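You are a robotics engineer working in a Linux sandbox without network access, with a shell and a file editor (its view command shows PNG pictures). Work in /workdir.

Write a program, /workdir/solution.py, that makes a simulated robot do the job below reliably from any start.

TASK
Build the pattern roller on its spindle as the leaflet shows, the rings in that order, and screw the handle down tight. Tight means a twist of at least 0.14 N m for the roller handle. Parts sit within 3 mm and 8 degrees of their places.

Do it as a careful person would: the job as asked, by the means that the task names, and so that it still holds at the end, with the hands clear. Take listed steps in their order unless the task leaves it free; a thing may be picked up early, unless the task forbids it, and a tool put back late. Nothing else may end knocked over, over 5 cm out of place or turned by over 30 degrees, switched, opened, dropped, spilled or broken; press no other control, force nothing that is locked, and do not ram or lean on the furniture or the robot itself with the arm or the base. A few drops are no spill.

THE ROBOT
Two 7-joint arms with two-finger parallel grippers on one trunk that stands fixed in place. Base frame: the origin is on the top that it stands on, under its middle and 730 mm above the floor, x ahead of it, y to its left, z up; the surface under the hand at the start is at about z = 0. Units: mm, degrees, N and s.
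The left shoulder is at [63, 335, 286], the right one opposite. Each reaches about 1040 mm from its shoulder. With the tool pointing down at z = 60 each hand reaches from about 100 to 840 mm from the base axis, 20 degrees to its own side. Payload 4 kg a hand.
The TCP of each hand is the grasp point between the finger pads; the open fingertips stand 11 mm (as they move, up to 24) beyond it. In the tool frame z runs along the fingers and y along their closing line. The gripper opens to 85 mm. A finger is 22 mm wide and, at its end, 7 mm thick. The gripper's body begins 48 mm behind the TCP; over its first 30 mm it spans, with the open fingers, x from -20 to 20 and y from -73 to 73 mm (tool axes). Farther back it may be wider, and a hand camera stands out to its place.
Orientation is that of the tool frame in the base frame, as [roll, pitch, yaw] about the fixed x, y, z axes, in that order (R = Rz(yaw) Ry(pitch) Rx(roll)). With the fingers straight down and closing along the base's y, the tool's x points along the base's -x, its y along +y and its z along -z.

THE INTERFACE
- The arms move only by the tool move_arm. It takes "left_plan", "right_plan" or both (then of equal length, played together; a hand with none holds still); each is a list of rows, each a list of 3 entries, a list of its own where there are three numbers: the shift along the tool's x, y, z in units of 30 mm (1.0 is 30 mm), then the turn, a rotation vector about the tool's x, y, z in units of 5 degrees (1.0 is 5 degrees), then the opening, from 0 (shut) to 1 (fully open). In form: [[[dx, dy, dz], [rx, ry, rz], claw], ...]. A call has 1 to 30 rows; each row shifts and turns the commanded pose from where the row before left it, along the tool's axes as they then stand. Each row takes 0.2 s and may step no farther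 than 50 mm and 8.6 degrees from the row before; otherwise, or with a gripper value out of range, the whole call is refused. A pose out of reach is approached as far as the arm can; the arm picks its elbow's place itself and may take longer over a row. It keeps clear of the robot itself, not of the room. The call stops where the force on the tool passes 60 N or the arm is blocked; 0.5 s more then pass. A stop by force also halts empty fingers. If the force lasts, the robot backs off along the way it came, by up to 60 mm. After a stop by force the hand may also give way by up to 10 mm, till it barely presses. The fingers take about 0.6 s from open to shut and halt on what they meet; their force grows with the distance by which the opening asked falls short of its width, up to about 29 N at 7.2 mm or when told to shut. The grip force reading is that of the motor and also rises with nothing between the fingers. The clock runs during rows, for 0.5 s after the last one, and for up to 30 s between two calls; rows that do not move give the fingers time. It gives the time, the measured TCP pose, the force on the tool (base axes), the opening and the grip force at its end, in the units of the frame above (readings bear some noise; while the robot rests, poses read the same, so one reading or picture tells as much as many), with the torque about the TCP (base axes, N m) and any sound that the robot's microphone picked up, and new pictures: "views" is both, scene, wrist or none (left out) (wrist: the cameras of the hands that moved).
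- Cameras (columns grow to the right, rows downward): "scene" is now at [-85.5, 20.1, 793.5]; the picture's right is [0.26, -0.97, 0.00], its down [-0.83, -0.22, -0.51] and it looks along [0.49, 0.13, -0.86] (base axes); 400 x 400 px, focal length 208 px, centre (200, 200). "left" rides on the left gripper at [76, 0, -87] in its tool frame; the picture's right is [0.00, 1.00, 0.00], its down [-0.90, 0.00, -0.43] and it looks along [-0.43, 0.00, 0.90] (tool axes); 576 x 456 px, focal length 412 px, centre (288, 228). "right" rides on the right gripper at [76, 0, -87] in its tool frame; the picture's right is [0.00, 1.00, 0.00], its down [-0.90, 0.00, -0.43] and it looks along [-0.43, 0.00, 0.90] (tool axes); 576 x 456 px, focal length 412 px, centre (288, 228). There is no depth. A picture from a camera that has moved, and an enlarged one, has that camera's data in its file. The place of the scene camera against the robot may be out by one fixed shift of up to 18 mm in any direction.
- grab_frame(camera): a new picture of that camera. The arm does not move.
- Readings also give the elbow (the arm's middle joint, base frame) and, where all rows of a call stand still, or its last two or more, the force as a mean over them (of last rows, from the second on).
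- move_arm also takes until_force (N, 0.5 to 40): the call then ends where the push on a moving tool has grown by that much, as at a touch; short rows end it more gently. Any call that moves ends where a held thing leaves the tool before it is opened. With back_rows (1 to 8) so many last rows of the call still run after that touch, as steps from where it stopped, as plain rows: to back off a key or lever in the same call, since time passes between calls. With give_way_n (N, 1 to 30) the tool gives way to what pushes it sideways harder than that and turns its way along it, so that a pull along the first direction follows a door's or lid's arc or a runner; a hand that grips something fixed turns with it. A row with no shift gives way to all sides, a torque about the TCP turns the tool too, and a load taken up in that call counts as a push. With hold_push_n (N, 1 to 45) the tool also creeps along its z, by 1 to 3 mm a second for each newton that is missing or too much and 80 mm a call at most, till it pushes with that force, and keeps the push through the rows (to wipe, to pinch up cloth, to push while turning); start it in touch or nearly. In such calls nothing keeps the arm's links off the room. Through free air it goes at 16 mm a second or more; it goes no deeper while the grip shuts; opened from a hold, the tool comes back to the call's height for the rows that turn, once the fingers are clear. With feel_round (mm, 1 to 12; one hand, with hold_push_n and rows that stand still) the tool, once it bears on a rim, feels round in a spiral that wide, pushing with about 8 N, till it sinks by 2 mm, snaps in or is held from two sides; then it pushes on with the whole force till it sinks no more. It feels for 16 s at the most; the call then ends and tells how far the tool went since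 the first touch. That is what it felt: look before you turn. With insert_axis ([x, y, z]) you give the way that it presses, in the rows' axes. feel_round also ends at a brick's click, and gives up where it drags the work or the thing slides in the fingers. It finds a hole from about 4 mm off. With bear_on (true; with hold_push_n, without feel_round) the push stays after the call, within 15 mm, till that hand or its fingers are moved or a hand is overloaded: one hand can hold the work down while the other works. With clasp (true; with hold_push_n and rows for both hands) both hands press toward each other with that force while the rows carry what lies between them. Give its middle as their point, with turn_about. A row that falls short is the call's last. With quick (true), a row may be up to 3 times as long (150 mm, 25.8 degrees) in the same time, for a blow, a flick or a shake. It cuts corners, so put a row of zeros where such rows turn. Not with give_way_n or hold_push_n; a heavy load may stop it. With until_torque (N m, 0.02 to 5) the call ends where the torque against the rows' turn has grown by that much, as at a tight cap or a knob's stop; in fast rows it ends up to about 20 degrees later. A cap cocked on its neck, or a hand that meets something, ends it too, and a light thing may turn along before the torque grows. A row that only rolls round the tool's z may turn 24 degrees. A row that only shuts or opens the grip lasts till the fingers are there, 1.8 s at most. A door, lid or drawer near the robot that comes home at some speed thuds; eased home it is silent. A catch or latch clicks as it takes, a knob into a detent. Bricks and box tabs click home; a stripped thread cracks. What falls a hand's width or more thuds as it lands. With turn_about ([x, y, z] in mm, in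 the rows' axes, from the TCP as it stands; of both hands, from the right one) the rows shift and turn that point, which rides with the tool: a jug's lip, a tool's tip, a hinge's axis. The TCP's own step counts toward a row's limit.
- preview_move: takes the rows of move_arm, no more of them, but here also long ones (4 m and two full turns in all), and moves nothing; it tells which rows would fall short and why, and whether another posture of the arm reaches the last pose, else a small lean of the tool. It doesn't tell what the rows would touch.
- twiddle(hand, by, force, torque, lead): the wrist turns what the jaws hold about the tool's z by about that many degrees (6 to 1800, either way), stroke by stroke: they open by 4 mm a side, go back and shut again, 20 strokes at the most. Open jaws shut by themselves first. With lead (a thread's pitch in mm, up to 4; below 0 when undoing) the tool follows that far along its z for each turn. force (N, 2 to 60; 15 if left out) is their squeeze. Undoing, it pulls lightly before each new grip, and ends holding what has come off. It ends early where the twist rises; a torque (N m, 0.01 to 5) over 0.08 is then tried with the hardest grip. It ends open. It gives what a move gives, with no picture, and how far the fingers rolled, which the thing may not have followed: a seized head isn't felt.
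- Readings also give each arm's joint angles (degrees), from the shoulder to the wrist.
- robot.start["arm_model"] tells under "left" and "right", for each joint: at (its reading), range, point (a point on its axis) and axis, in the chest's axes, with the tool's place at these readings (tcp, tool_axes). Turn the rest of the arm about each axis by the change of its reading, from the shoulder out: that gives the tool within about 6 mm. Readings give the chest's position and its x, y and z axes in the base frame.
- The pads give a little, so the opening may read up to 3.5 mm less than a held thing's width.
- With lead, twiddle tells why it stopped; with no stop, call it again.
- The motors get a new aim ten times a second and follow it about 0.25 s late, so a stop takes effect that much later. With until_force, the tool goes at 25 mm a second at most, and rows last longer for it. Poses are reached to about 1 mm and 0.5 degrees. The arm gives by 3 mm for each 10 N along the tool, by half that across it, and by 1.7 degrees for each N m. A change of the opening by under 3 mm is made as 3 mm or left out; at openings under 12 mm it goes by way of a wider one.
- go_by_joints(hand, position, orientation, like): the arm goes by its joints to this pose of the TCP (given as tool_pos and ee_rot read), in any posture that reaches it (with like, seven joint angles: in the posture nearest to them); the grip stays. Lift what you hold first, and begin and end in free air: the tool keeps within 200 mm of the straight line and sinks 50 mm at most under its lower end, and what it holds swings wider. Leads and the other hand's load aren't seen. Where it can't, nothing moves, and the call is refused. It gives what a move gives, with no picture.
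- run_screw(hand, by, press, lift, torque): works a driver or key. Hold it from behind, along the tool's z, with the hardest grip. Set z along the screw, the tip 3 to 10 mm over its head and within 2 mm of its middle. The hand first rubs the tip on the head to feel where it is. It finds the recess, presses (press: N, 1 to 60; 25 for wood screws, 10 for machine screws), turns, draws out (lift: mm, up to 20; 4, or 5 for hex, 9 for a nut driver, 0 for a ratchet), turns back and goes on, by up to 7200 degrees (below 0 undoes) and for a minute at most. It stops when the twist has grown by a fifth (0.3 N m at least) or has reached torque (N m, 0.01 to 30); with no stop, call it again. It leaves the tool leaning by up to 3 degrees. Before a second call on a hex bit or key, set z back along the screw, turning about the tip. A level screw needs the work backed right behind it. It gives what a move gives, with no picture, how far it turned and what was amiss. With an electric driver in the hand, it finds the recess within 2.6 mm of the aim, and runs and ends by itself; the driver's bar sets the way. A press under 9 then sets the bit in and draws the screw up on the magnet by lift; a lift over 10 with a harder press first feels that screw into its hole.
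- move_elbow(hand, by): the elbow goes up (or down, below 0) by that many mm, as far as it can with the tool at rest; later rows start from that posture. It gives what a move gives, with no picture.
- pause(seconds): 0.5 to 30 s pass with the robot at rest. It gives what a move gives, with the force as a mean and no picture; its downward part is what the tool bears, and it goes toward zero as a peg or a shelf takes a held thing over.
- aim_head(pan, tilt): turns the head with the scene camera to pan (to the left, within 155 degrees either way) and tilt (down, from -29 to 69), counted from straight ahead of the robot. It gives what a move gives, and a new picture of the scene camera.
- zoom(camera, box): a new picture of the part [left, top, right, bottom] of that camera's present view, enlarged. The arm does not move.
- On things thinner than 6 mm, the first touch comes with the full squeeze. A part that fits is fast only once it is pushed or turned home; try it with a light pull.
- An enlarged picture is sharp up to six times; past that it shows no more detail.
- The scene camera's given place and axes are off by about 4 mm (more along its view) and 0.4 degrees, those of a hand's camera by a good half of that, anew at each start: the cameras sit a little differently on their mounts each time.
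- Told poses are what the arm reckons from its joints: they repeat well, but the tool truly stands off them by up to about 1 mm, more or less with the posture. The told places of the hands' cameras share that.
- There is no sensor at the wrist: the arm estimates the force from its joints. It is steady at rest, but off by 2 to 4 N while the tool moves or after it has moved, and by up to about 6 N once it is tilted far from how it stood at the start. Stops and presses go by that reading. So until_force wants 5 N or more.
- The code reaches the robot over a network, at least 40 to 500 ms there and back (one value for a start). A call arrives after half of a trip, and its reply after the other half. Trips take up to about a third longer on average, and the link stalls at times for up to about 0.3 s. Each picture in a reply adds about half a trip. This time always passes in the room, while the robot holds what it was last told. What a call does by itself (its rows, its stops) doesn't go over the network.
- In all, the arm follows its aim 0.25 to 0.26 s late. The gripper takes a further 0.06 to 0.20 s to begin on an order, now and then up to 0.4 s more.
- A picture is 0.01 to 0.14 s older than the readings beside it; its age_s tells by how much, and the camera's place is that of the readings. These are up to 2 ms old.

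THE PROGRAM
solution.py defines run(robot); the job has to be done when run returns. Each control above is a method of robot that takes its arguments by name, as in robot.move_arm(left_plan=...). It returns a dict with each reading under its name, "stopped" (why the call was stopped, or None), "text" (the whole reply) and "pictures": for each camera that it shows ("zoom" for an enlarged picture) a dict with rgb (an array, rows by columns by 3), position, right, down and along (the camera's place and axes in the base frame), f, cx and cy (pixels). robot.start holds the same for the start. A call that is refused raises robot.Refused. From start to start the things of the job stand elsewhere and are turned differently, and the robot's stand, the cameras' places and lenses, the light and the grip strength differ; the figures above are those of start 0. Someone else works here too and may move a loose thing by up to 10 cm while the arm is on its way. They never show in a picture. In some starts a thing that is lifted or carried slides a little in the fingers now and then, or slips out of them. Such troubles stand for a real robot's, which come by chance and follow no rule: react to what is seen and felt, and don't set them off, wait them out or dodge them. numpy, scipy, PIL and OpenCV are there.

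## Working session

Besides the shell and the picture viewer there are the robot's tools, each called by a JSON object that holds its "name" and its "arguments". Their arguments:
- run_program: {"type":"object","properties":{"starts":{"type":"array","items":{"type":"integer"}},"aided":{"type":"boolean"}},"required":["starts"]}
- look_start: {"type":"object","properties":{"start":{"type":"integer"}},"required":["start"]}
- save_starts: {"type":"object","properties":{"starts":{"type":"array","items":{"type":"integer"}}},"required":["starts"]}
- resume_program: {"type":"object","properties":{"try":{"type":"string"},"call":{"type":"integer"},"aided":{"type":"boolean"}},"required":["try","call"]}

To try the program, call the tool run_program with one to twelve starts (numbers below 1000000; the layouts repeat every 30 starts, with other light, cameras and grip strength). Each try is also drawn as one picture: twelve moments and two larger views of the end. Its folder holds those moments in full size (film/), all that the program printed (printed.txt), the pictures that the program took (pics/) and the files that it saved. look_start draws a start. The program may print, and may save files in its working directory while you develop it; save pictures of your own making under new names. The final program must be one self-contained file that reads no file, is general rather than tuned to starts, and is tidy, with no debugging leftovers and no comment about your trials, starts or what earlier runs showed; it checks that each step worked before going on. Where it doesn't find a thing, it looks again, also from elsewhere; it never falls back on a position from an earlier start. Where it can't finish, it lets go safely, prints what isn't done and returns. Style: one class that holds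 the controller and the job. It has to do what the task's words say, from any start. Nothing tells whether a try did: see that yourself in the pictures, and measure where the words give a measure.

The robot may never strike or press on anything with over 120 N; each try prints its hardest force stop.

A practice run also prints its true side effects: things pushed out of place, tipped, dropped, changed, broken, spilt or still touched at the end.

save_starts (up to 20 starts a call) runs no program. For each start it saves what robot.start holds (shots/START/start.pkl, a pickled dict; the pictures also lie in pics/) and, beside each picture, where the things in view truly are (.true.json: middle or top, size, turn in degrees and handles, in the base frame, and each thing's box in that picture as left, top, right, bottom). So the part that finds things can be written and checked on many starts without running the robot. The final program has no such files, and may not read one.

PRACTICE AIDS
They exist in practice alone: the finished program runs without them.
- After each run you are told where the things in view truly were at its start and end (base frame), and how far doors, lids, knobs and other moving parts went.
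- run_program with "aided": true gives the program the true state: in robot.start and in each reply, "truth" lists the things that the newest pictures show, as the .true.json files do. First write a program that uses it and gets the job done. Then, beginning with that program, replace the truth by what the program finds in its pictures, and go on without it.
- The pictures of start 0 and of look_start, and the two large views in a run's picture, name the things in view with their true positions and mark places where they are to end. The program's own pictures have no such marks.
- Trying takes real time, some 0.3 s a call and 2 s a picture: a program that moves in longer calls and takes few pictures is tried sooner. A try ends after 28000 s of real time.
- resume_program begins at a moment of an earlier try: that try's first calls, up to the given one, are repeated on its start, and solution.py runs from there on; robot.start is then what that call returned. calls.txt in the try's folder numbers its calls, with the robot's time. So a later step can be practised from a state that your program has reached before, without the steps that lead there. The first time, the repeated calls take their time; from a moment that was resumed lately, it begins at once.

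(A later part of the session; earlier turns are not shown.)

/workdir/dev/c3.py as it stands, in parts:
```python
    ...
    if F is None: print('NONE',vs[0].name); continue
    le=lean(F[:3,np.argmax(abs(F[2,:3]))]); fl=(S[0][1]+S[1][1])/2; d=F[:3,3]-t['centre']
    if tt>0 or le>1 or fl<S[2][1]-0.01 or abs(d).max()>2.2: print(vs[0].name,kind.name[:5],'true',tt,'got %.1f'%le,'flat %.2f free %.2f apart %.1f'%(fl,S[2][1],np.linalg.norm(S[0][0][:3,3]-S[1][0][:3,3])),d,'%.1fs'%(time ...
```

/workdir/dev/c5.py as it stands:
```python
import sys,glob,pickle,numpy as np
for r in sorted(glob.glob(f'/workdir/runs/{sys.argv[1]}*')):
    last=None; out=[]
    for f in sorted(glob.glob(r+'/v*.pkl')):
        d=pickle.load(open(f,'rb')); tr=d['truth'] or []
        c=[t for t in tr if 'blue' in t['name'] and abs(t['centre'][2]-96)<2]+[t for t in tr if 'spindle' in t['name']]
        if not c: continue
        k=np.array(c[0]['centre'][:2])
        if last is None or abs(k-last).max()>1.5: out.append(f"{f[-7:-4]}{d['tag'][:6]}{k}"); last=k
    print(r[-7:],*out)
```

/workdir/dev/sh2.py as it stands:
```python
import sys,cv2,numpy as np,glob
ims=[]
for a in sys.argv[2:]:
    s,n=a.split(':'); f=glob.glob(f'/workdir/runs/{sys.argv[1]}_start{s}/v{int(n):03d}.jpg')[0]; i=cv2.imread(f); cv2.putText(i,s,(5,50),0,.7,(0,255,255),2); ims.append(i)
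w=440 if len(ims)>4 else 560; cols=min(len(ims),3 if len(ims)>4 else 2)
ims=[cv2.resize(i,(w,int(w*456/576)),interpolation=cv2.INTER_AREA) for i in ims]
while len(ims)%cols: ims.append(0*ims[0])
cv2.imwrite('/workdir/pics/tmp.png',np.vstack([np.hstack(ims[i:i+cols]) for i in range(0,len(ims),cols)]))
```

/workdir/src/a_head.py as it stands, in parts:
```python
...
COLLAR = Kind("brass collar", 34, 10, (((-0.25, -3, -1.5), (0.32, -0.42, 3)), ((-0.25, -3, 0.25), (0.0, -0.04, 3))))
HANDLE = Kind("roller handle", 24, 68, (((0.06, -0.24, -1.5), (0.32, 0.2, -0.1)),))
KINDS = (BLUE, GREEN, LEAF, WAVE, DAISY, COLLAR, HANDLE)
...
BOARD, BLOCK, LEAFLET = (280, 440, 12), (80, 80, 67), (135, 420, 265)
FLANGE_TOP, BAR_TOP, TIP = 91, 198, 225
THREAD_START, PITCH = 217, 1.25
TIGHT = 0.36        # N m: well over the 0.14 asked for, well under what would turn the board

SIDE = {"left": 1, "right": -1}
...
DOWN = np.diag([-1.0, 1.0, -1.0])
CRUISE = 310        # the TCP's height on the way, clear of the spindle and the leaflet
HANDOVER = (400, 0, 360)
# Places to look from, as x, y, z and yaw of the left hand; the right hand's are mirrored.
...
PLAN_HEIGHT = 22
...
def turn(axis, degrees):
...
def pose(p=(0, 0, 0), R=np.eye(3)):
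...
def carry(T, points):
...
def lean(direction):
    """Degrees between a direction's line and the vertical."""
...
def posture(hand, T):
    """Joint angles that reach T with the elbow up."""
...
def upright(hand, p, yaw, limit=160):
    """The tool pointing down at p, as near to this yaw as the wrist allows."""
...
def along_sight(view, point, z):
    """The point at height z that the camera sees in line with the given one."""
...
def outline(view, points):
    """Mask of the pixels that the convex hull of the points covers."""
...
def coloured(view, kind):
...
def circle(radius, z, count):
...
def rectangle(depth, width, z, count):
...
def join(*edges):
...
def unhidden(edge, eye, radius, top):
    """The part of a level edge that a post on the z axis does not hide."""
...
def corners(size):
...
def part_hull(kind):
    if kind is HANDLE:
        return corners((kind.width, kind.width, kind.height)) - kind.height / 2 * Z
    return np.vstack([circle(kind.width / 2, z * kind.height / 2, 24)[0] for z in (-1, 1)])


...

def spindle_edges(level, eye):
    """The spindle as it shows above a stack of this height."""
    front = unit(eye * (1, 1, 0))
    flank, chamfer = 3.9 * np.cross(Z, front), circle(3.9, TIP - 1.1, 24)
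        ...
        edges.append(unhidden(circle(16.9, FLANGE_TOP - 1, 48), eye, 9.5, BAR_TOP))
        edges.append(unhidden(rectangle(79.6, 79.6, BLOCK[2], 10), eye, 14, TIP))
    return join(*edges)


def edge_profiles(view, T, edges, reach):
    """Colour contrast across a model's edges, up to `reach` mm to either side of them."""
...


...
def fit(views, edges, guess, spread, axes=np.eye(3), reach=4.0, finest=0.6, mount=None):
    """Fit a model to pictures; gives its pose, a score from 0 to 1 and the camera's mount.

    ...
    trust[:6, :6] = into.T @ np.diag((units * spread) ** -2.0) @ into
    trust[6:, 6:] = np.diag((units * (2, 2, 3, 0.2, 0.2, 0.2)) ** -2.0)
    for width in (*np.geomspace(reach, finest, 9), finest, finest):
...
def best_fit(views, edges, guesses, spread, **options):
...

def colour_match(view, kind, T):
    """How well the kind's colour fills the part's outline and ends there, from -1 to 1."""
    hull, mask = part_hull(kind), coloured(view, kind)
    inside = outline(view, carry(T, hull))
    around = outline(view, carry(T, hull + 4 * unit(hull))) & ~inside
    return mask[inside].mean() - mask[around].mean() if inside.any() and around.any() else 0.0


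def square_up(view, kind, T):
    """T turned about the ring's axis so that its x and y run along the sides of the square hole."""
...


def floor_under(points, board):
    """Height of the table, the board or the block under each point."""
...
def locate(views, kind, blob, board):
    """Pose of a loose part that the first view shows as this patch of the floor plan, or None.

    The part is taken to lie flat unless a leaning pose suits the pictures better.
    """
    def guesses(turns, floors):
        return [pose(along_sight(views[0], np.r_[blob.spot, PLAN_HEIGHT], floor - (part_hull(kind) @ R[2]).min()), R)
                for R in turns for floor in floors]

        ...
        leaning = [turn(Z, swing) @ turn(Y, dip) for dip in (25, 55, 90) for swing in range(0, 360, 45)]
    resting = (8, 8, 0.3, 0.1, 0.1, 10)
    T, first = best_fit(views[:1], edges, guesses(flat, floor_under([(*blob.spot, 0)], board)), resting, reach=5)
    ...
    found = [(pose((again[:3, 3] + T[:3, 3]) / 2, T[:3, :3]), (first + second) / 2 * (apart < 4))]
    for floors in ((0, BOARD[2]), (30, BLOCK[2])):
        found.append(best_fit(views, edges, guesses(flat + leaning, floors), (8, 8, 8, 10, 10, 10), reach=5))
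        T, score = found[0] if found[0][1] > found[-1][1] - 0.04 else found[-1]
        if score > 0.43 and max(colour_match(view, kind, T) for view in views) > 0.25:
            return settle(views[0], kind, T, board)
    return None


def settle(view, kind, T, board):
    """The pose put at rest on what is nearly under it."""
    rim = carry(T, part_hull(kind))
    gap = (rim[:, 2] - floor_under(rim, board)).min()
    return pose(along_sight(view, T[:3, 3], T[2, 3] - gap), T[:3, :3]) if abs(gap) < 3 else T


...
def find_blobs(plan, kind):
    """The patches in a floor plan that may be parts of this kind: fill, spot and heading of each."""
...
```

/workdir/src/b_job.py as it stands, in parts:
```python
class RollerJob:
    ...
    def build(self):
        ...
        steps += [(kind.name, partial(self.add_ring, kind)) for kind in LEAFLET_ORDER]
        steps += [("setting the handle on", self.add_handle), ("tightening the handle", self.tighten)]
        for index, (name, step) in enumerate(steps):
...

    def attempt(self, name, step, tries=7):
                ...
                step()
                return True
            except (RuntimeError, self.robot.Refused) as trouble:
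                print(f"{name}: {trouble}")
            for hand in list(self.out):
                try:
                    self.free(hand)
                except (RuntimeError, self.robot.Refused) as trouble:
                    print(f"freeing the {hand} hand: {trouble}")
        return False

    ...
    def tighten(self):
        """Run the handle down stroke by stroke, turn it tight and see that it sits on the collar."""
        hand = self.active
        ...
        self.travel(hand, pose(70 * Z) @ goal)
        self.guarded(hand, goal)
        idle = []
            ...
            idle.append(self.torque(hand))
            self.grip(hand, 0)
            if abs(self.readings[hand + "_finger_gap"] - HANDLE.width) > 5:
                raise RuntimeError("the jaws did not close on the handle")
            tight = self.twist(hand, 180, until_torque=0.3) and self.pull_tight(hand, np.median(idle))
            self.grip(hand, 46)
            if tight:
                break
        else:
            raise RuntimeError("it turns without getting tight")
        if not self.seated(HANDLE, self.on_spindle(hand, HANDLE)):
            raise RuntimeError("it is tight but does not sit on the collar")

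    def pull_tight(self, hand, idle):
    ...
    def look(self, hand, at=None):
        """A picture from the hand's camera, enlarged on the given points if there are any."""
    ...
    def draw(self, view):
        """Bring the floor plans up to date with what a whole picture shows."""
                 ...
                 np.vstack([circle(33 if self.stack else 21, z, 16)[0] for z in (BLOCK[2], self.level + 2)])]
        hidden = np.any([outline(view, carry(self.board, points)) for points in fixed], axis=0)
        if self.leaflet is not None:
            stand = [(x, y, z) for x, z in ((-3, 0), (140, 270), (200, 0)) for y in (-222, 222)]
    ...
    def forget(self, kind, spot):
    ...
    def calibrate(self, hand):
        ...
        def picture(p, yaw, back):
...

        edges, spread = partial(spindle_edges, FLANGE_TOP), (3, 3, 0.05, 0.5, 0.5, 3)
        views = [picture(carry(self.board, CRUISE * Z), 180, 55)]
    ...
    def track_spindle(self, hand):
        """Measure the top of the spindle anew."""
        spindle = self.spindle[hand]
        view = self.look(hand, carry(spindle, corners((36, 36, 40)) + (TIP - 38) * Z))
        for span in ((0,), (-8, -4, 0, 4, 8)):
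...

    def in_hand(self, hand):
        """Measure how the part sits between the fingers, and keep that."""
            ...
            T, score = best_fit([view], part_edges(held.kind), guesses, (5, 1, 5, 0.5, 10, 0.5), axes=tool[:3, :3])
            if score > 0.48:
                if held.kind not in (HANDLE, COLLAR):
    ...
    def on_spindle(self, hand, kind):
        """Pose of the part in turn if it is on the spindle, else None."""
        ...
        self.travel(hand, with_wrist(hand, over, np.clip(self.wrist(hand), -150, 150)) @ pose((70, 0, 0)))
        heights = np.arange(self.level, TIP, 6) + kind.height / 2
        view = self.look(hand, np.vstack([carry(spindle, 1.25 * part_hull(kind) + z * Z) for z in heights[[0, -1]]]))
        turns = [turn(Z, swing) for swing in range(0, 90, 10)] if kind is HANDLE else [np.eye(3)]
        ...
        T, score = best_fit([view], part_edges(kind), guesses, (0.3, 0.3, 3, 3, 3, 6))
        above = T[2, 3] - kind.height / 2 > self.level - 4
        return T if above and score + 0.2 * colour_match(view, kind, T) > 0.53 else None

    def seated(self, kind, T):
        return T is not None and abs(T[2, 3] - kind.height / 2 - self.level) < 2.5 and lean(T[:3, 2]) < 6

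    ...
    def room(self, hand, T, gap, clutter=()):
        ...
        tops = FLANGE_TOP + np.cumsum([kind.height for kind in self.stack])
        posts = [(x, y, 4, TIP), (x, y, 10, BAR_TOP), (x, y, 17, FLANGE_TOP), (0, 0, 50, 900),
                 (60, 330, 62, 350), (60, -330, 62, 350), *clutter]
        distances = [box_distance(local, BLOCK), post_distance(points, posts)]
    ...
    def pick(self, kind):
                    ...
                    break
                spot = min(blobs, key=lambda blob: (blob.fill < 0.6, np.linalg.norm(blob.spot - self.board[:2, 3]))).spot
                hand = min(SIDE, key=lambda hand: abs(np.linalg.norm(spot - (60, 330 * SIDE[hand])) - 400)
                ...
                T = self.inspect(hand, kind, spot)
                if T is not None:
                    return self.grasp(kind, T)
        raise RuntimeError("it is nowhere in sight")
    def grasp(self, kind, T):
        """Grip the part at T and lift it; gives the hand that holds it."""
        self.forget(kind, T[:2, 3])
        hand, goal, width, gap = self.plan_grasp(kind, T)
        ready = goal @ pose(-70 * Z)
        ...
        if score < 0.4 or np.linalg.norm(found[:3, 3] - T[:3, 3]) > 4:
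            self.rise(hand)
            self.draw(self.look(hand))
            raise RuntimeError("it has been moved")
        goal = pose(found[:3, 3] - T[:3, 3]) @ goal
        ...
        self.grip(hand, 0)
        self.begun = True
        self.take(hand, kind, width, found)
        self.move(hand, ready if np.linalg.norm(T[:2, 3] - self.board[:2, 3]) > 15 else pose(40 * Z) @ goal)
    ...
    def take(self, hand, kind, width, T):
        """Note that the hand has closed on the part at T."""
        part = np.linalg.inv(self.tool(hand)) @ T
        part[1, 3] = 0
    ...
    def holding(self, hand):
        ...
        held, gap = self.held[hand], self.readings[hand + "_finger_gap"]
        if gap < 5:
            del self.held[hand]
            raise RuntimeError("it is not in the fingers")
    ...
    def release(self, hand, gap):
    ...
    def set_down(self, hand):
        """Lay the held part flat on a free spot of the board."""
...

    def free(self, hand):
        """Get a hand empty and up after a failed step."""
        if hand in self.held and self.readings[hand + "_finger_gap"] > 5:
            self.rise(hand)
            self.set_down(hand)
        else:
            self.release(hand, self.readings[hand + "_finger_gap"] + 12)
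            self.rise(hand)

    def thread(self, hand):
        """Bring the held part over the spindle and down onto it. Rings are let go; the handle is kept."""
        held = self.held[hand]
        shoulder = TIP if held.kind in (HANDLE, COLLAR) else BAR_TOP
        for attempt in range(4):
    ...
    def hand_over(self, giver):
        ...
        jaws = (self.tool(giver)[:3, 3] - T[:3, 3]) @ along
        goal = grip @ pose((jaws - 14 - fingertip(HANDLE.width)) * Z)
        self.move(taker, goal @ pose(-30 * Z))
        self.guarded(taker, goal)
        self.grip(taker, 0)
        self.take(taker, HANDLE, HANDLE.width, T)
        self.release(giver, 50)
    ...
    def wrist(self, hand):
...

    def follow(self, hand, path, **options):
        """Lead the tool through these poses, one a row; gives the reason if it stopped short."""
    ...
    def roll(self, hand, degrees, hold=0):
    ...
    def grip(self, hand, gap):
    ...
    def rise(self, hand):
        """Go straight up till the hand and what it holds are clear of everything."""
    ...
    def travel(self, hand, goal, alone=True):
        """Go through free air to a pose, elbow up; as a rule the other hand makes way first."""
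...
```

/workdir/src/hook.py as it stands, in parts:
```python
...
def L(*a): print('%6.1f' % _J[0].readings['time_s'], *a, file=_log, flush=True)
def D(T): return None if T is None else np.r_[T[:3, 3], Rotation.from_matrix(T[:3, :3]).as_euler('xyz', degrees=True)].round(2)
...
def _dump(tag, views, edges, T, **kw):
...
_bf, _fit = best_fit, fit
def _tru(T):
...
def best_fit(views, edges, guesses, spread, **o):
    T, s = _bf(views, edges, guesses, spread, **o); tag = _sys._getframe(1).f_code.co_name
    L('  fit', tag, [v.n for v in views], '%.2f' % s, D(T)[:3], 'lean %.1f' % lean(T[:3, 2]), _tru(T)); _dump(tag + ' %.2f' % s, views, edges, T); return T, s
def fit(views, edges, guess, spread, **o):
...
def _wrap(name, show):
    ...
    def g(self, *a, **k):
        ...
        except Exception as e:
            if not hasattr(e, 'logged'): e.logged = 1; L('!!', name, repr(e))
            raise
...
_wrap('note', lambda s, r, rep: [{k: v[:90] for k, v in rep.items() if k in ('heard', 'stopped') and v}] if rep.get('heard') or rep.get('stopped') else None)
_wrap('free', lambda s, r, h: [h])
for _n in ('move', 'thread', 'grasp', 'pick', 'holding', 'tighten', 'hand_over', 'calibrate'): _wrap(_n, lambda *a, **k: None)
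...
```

View /workdir/pics/tmp.png

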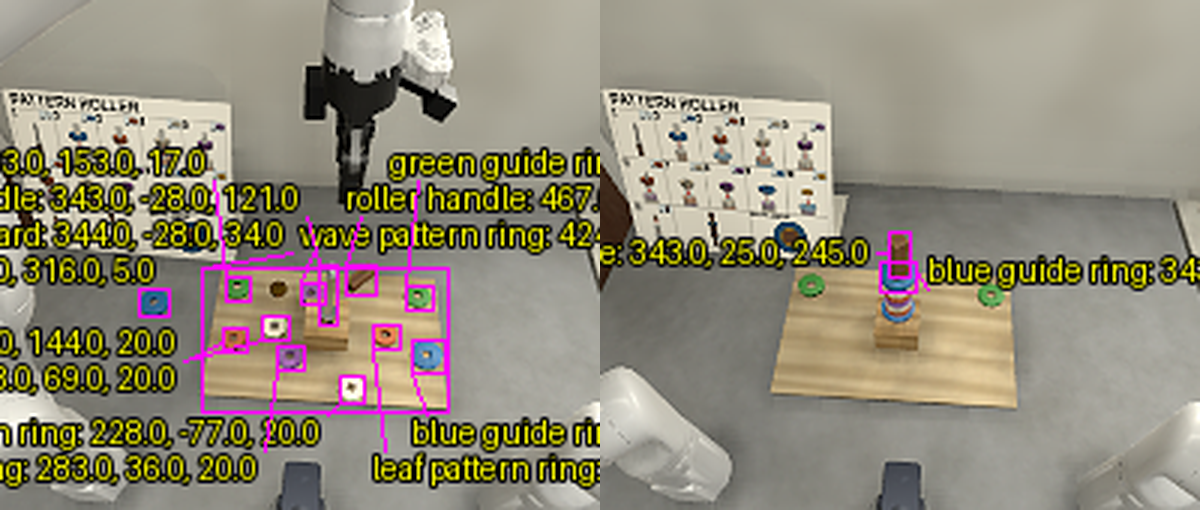

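```bash
cd /workdir
python3 - <<'E'
def sub(s,a,b,n=1):
    assert s.count(a)>=1,a
    return s.replace(a,b)
p='/workdir/src/a_head.py'; s=open(p).read()
s=sub(s,"TIGHT = 0.36 ","TIGHT = 0.38 ")
s=sub(s,"(((0.06, -0.24, -1.5), (0.32, 0.2, -0.1)),))","(((0.06, -0.32, -1.5), (0.32, 0.2, -0.1)), ((0.09, -0.05, -0.1), (0.32, 0.2, 0.15))))")
s=sub(s,"CRUISE = 310 ","MOUNTS = ((0, 0, 50, 900), (60, 330, 62, 350), (60, -330, 62, 350))     # the robot's posts: x, y, radius, top\nCRUISE = 310 ")
s=s.replace("MOUNTS","TRUNK")
a=s.index('def colour_match('); b=s.index('def square_up(')
s=s[:a]+'''def colour_match(view, kind, T):
    """The share of the part's outline that has the kind's colour."""
    inside = outline(view, carry(T, part_hull(kind)))
    return coloured(view, kind)[inside].mean() if inside.any() else 0.0


'''+s[b:]
a=s.index('    resting = (8, 8'); b=s.index('def settle(')
s=s[:a]+'''    for floors in ((0, BOARD[2]), (30, BLOCK[2])):
        T, score = best_fit(views, edges, guesses(flat + leaning, blob.spot, floors), (8, 8, 8, 10, 10, 10), reach=5)
        lying = [guess for spot in (blob.spot, along_sight(views[0], T[:3, 3], PLAN_HEIGHT)[:2])
                 for guess in guesses(flat, spot, floor_under([T[:3, 3]], board))]
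        (first, a), (second, b) = (best_fit([view], edges, lying, (8, 8, 0.5, 0.1, 0.1, 10), reach=5) for view in views)
        if (a + b) / 2 > score - 0.09 and np.linalg.norm(first[:3, 3] - second[:3, 3]) < 2.5:
            T = pose((first[:3, 3] + second[:3, 3]) / 2, first[:3, :3])
        distinct = kind in (COLLAR, HANDLE) and score > 0.55
        if distinct or (score > 0.43 and max(colour_match(view, kind, T) for view in views) > 0.35):
            return settle(views[0], kind, T, board)
    return None


'''+s[b:]
s=sub(s,"def guesses(turns, floors):","def guesses(turns, spot, floors):")
s=sub(s,"np.r_[blob.spot, PLAN_HEIGHT], floor","np.r_[spot, PLAN_HEIGHT], floor")
s=sub(s,"unless a leaning pose suits the pictures better","unless a leaning pose suits the two views clearly better")
s=sub(s,'''def spindle_edges(level, eye):
    """The spindle as it shows above a stack of this height."""
''','''def stack_edges(stack, eye):
    """The spindle with these parts on it: the rim of the top ring, and what shows of bar and stud."""
    tops = FLANGE_TOP + np.cumsum([kind.height for kind in stack], dtype=int)
    rims = [circle(kind.width / 2 - 0.1, top - 0.3, 60) for kind, top in zip(stack, tops) if kind not in (COLLAR, HANDLE)]
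    return join(*rims[-1:], *([] if HANDLE in stack else spindle_edges(max(tops, default=FLANGE_TOP), eye)))


def spindle_edges(level, eye):
''')
s=sub(s,'''        edges.append(unhidden(rectangle(79.6, 79.6, BLOCK[2], 10), eye, 14, TIP))
    return join(*edges)''','''        edges.append(unhidden(rectangle(79.6, 79.6, BLOCK[2], 10), eye, 14, TIP))
    return edges''')
# put stack_edges after spindle_edges
a=s.index('def stack_edges('); b=s.index('def spindle_edges('); c=s.index('def edge_profiles(')
s=s[:a]+s[b:c]+s[a:b]+s[c:]
s=sub(s,"(2, 2, 3, 0.2, 0.2, 0.2)","(3, 3, 4, 0.25, 0.25, 0.25)")
open(p,'w').write(s)

p='/workdir/src/b_job.py'; s=open(p).read()
s=sub(s,'''("tightening the handle", self.tighten)]''','''("tightening the handle", self.tighten),
                  ("seeing the handle seated", self.check_handle)]''')
s=sub(s,'"""Run the handle down stroke by stroke, turn it tight and see that it sits on the collar."""','"""Run the handle down stroke by stroke and turn it tight."""')
s=sub(s,'''        if not self.seated(HANDLE, self.on_spindle(hand, HANDLE)):
            raise RuntimeError("it is tight but does not sit on the collar")
''','')
s=sub(s,'''            self.grip(hand, 46)
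            if tight:
                break
        else:
            raise RuntimeError("it turns without getting tight")
''','''            self.grip(hand, 46)
            if tight:
                return
        raise RuntimeError("it turns without getting tight")
''')
s=sub(s,'''                return True
        return False

    # ------------------------------------------------------------ seeing''','''                return True
        return False

    def check_handle(self):
        if not self.seated(HANDLE, self.on_spindle(self.active, HANDLE)):
            raise RuntimeError("it does not sit on the collar")

    # ------------------------------------------------------------ seeing''')
a=s.index('        edges, spread = partial(spindle_edges'); b=s.index('    def in_hand(')
s=s[:a]+'''        def measure(view, near):
            guesses = [near @ pose((x, y, 0)) for x, y in product(range(-8, 9, 4), repeat=2)]
            T, score = best_fit([view], edges, guesses, (3, 3, 3, 0.5, 0.5, 3))
            if score < 0.35:
                raise RuntimeError("the spindle is not on its block")
            return T

        edges = partial(stack_edges, ())
        views = [picture(carry(self.board, CRUISE * Z), 180, 55)]
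        rough = measure(views[0], self.board)
        views += [picture(along_sight(views[0], carry(rough, TIP * Z), TIP) + 25 * Z, yaw, 0) for yaw in (90, 180, 270)]
        # Each view sees the spindle at its true place less the camera's offset, which turns with the hand.
        x, y, *shift = np.linalg.lstsq(np.vstack([np.column_stack([X, Y, -view.told[:3, :3]]) for view in views]),
                                       np.concatenate([measure(view, rough)[:3, 3] for view in views]), rcond=None)[0]
        spindle, score, mount = fit(views, edges, pose((x, y, 0), rough[:3, :3]), (3, 3, 0.05, 0.5, 0.5, 3),
                                    mount=np.r_[shift, 0, 0, 0])
        if score < 0.45:
            raise RuntimeError("the pictures of the spindle do not agree")
        self.spindle[hand], self.mount[hand] = spindle, mount

    def track_spindle(self, hand, *extra):
        """Measure the top of the spindle anew, with these parts taken to be on it besides the stack."""
        spindle = self.spindle[hand]
        spots = [corners((30, 30, 40)) + (TIP - 38) * Z, circle(34, max(self.level - 10, 150), 12)[0]]
        view = self.look(hand, carry(spindle, np.vstack(spots)))
        for span in ((0,), range(-12, 13, 4)):
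            guesses = [spindle @ pose((x, y, 0)) for x, y in product(span, repeat=2)]
            found, score = best_fit([view], partial(stack_edges, (*self.stack, *extra)), guesses,
                                    (1.5, 1.5, 0.02, 0.02, 0.02, 1.5), reach=2.5)
            if score > 0.42:
                self.spindle[hand] = found
                return
        raise RuntimeError("the spindle is not where it was")

    def inspect(self, hand, kind, blob):
        """Look at a loose part from two sides; gives its pose, or None if it is not there."""
        def distance(other):
            return np.linalg.norm(other.spot - blob.spot)

        self.forget(kind, blob.spot)
        inward = self.board[:2, 3] - blob.spot
        middle = upright(hand, (*blob.spot, CRUISE), np.degrees(np.arctan2(inward[1], inward[0])), limit=120)
        swing = 40 * SIDE[hand] * np.copysign(1, posture(hand, middle)[6] - self.wrist(hand))
        self.travel(hand, middle @ pose(R=turn(Z, -swing)))
        self.draw(self.look(hand))
        blob = min((other for other in find_blobs(self.plans[kind], kind) if distance(other) < 40), key=distance, default=blob)
        self.forget(kind, blob.spot)
        region = np.vstack([circle(max(kind.width, kind.height) / 2 + 18, z, 8)[0] for z in (0, 45)]) + (*blob.spot, 0)
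        views = [self.look(hand, region)]
        self.roll(hand, 2 * swing, hold=1)
        views.append(self.look(hand, region))
        return locate(views, kind, blob, self.board)

'''+s[b:]
s=sub(s,"if score > 0.48:","if score > 0.44:")
s=sub(s,'''        heights = np.arange(self.level, TIP, 6) + kind.height / 2
''','''        if kind is HANDLE:
            self.track_spindle(hand, HANDLE)
        spindle, heights = self.spindle[hand], np.arange(self.level, TIP, 6) + kind.height / 2
''')
s=sub(s,'''        spindle = self.spindle[hand]
        over = upright(hand, carry(spindle, (CRUISE''','''        over = upright(hand, carry(self.spindle[hand], (CRUISE''')
s=sub(s,"self.level) < 2.5 and","self.level) < 3.5 and")
s=sub(s,"> self.level - 4\n","> self.level - 5\n")
s=sub(s,''' (x, y, 17, FLANGE_TOP), (0, 0, 50, 900),
                 (60, 330, 62, 350), (60, -330, 62, 350), *clutter]''',''' (x, y, 17, FLANGE_TOP), *TRUNK, *clutter]''')
s=sub(s,'''        hidden = np.any([outline(view, carry(self.board, points)) for points in fixed], axis=0)
''','''        fixed = [carry(self.board, points) for points in fixed]
        fixed += [np.vstack([circle(radius + 4, z, 16)[0] for z in (0, 280)]) + (x, y, 0) for x, y, radius, _ in TRUNK]
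        hidden = np.any([outline(view, points) for points in fixed], axis=0)
''')
a=s.index('                spot = min(blobs'); b=s.index('                if T is not None:\n                    return self.grasp')
s=s[:a]+'''                blob = min(blobs, key=lambda blob: np.linalg.norm(blob.spot - self.board[:2, 3]) + 500 * max(0.7 - blob.fill, 0))
                reach = {hand: np.linalg.norm(blob.spot - (60, 330 * SIDE[hand])) for hand in SIDE}
                hand = min(SIDE, key=lambda hand: abs(reach[hand] - 400) - 100 * (hand in self.out) + 500 * (reach[hand] < 200))
                T = self.inspect(hand, kind, blob)
'''+s[b:]
s=sub(s,'''        self.forget(kind, T[:2, 3])
        hand, goal''','''        hand, goal''')
s=sub(s,'''            self.rise(hand)
            self.draw(self.look(hand))
            raise RuntimeError("it has been moved")''','''            raise RuntimeError("it has been moved")''')
s=sub(s,'''        self.grip(hand, 0)
        self.begun = True
''','''        self.begun = True
''')
s=sub(s,'''        self.grip(taker, 0)
''','')
s=sub(s,'''        """Note that the hand has closed on the part at T."""
''','''        """Close the hand on the part at T."""
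        self.grip(hand, width - SQUEEZE)
''')
s=sub(s,"        if gap < 5:\n            del","        if gap < held.width - SQUEEZE + 2.5:\n            del")
s=sub(s,"            self.grip(hand, 0)\n            if abs(self.readings","            self.grip(hand, HANDLE.width - SQUEEZE)\n            if abs(self.readings")
a=s.index('    def free('); b=s.index('    def thread(')
s=s[:a]+'''    def free(self, hand):
        """Get a hand empty and up after a failed step, and see what lies under it."""
        self.follow(hand, [self.aim[hand]] * 3)
        if hand in self.held and self.gap(hand) > 85 * self.opening[hand] + 2.5:
            self.rise(hand)
            self.set_down(hand)
            return
        self.release(hand, self.gap(hand) + SQUEEZE + 8)
        self.rise(hand)
        if self.spindle:
            self.draw(self.look(hand))

'''+s[b:]
s=sub(s,'''        goal = grip @ pose((jaws''','''        if HANDLE.height / 2 + jaws < 25:
            raise RuntimeError("too little of it stands out for the other hand")
        goal = grip @ pose((jaws''')
s=s.replace('self.readings[hand + "_finger_gap"]','self.gap(hand)')
s=sub(s,'''    def follow(self''','''    def gap(self, hand):
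        return self.readings[hand + "_finger_gap"]

    def follow(self''')
open(p,'w').write(s)
p='/workdir/src/a_head.py'; s=open(p).read()
s=sub(s,"HANDOVER = (400","SQUEEZE = 12        # how far under a part's width the jaws are told to close\nHANDOVER = (400")
open(p,'w').write(s)
p='/workdir/src/hook.py'; s=open(p).read()
s=sub(s,"T, s = _bf(views, edges, guesses, spread, **o); tag = _sys._getframe(1).f_code.co_name","T, s = _bf(views, edges, guesses, spread, **o); tag = _sys._getframe(1).f_code.co_name\n    if tag == '<genexpr>': return T, s")
s=sub(s,"L('!!', name, repr(e))","L('!!', name, repr(e), *[D(x) if getattr(x, 'shape', 0) == (4, 4) else x if isinstance(x, str) else '' for x in a])")
s=sub(s,"_wrap('free',","_wrap('inspect', lambda s, r, h, k, b: [h, k.name, b.spot, '%.2f' % b.fill, None if r is None else (D(r), 'lean %.1f' % lean(r[:3, 2]), _tru(r))])\n_wrap('draw', lambda s, r, v: _dump('draw', [v], lambda e: circle(1, 0, 3), s.board))\n_wrap('free',")
open(p,'w').write(s)
E
src/mk.sh dev; cd dev; sed -i 's/fl=(S\[0\]\[1\]+S\[1\]\[1\])\/2/fl=(S[1][1]+S[2][1])\/2/; s/if tt>0 or le>1 or fl<S\[2\]\[1\]-0.01 or abs(d).max()>2.2/if abs(le-tt)>1.5 or (tt>0 and fl>S[0][1]-.2) or abs(d).max()>2.2/; s/%(fl,S\[2\]\[1\],np.linalg.norm(S\[0\]\[0\]\[:3,3\]-S\[1\]/%(fl,S[0][1],np.linalg.norm(S[2][0][:3,3]-S[1]/' c3.py; python3 c3.py '021*'
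```

```text
NONE start67:83
start72:42 leaf  true 0 got 0.0 flat 0.74 free 0.67 apart 0.6 [ 0.33  2.34 -0.5 ] 0.7s
start74:49 daisy true 0 got 3.1 flat 0.36 free 0.62 apart 2.6 [-1.32  0.88 -0.37] 0.7s
NONE start81:75
NONE start81:82
start82:42 leaf  true 22 got 20.2 flat 0.46 free 0.71 apart 3.2 [ 1.1  -0.49 -0.04] 0.7s
NONE start82:77
start83:42 leaf  true 31 got 33.6 flat 0.35 free 0.56 apart 3.3 [-0.25 -0.78  0.9 ] 0.8s
start83:63 blue  true 19 got 17.1 flat 0.36 free 0.75 apart 1.2 [-0.57 -0.27 -0.69] 0.7s
start83:77 rolle true 19 got 19.2 flat 0.52 free 0.65 apart 3.3 [ 0.2  -1.4  -0.35] 2.0s
```

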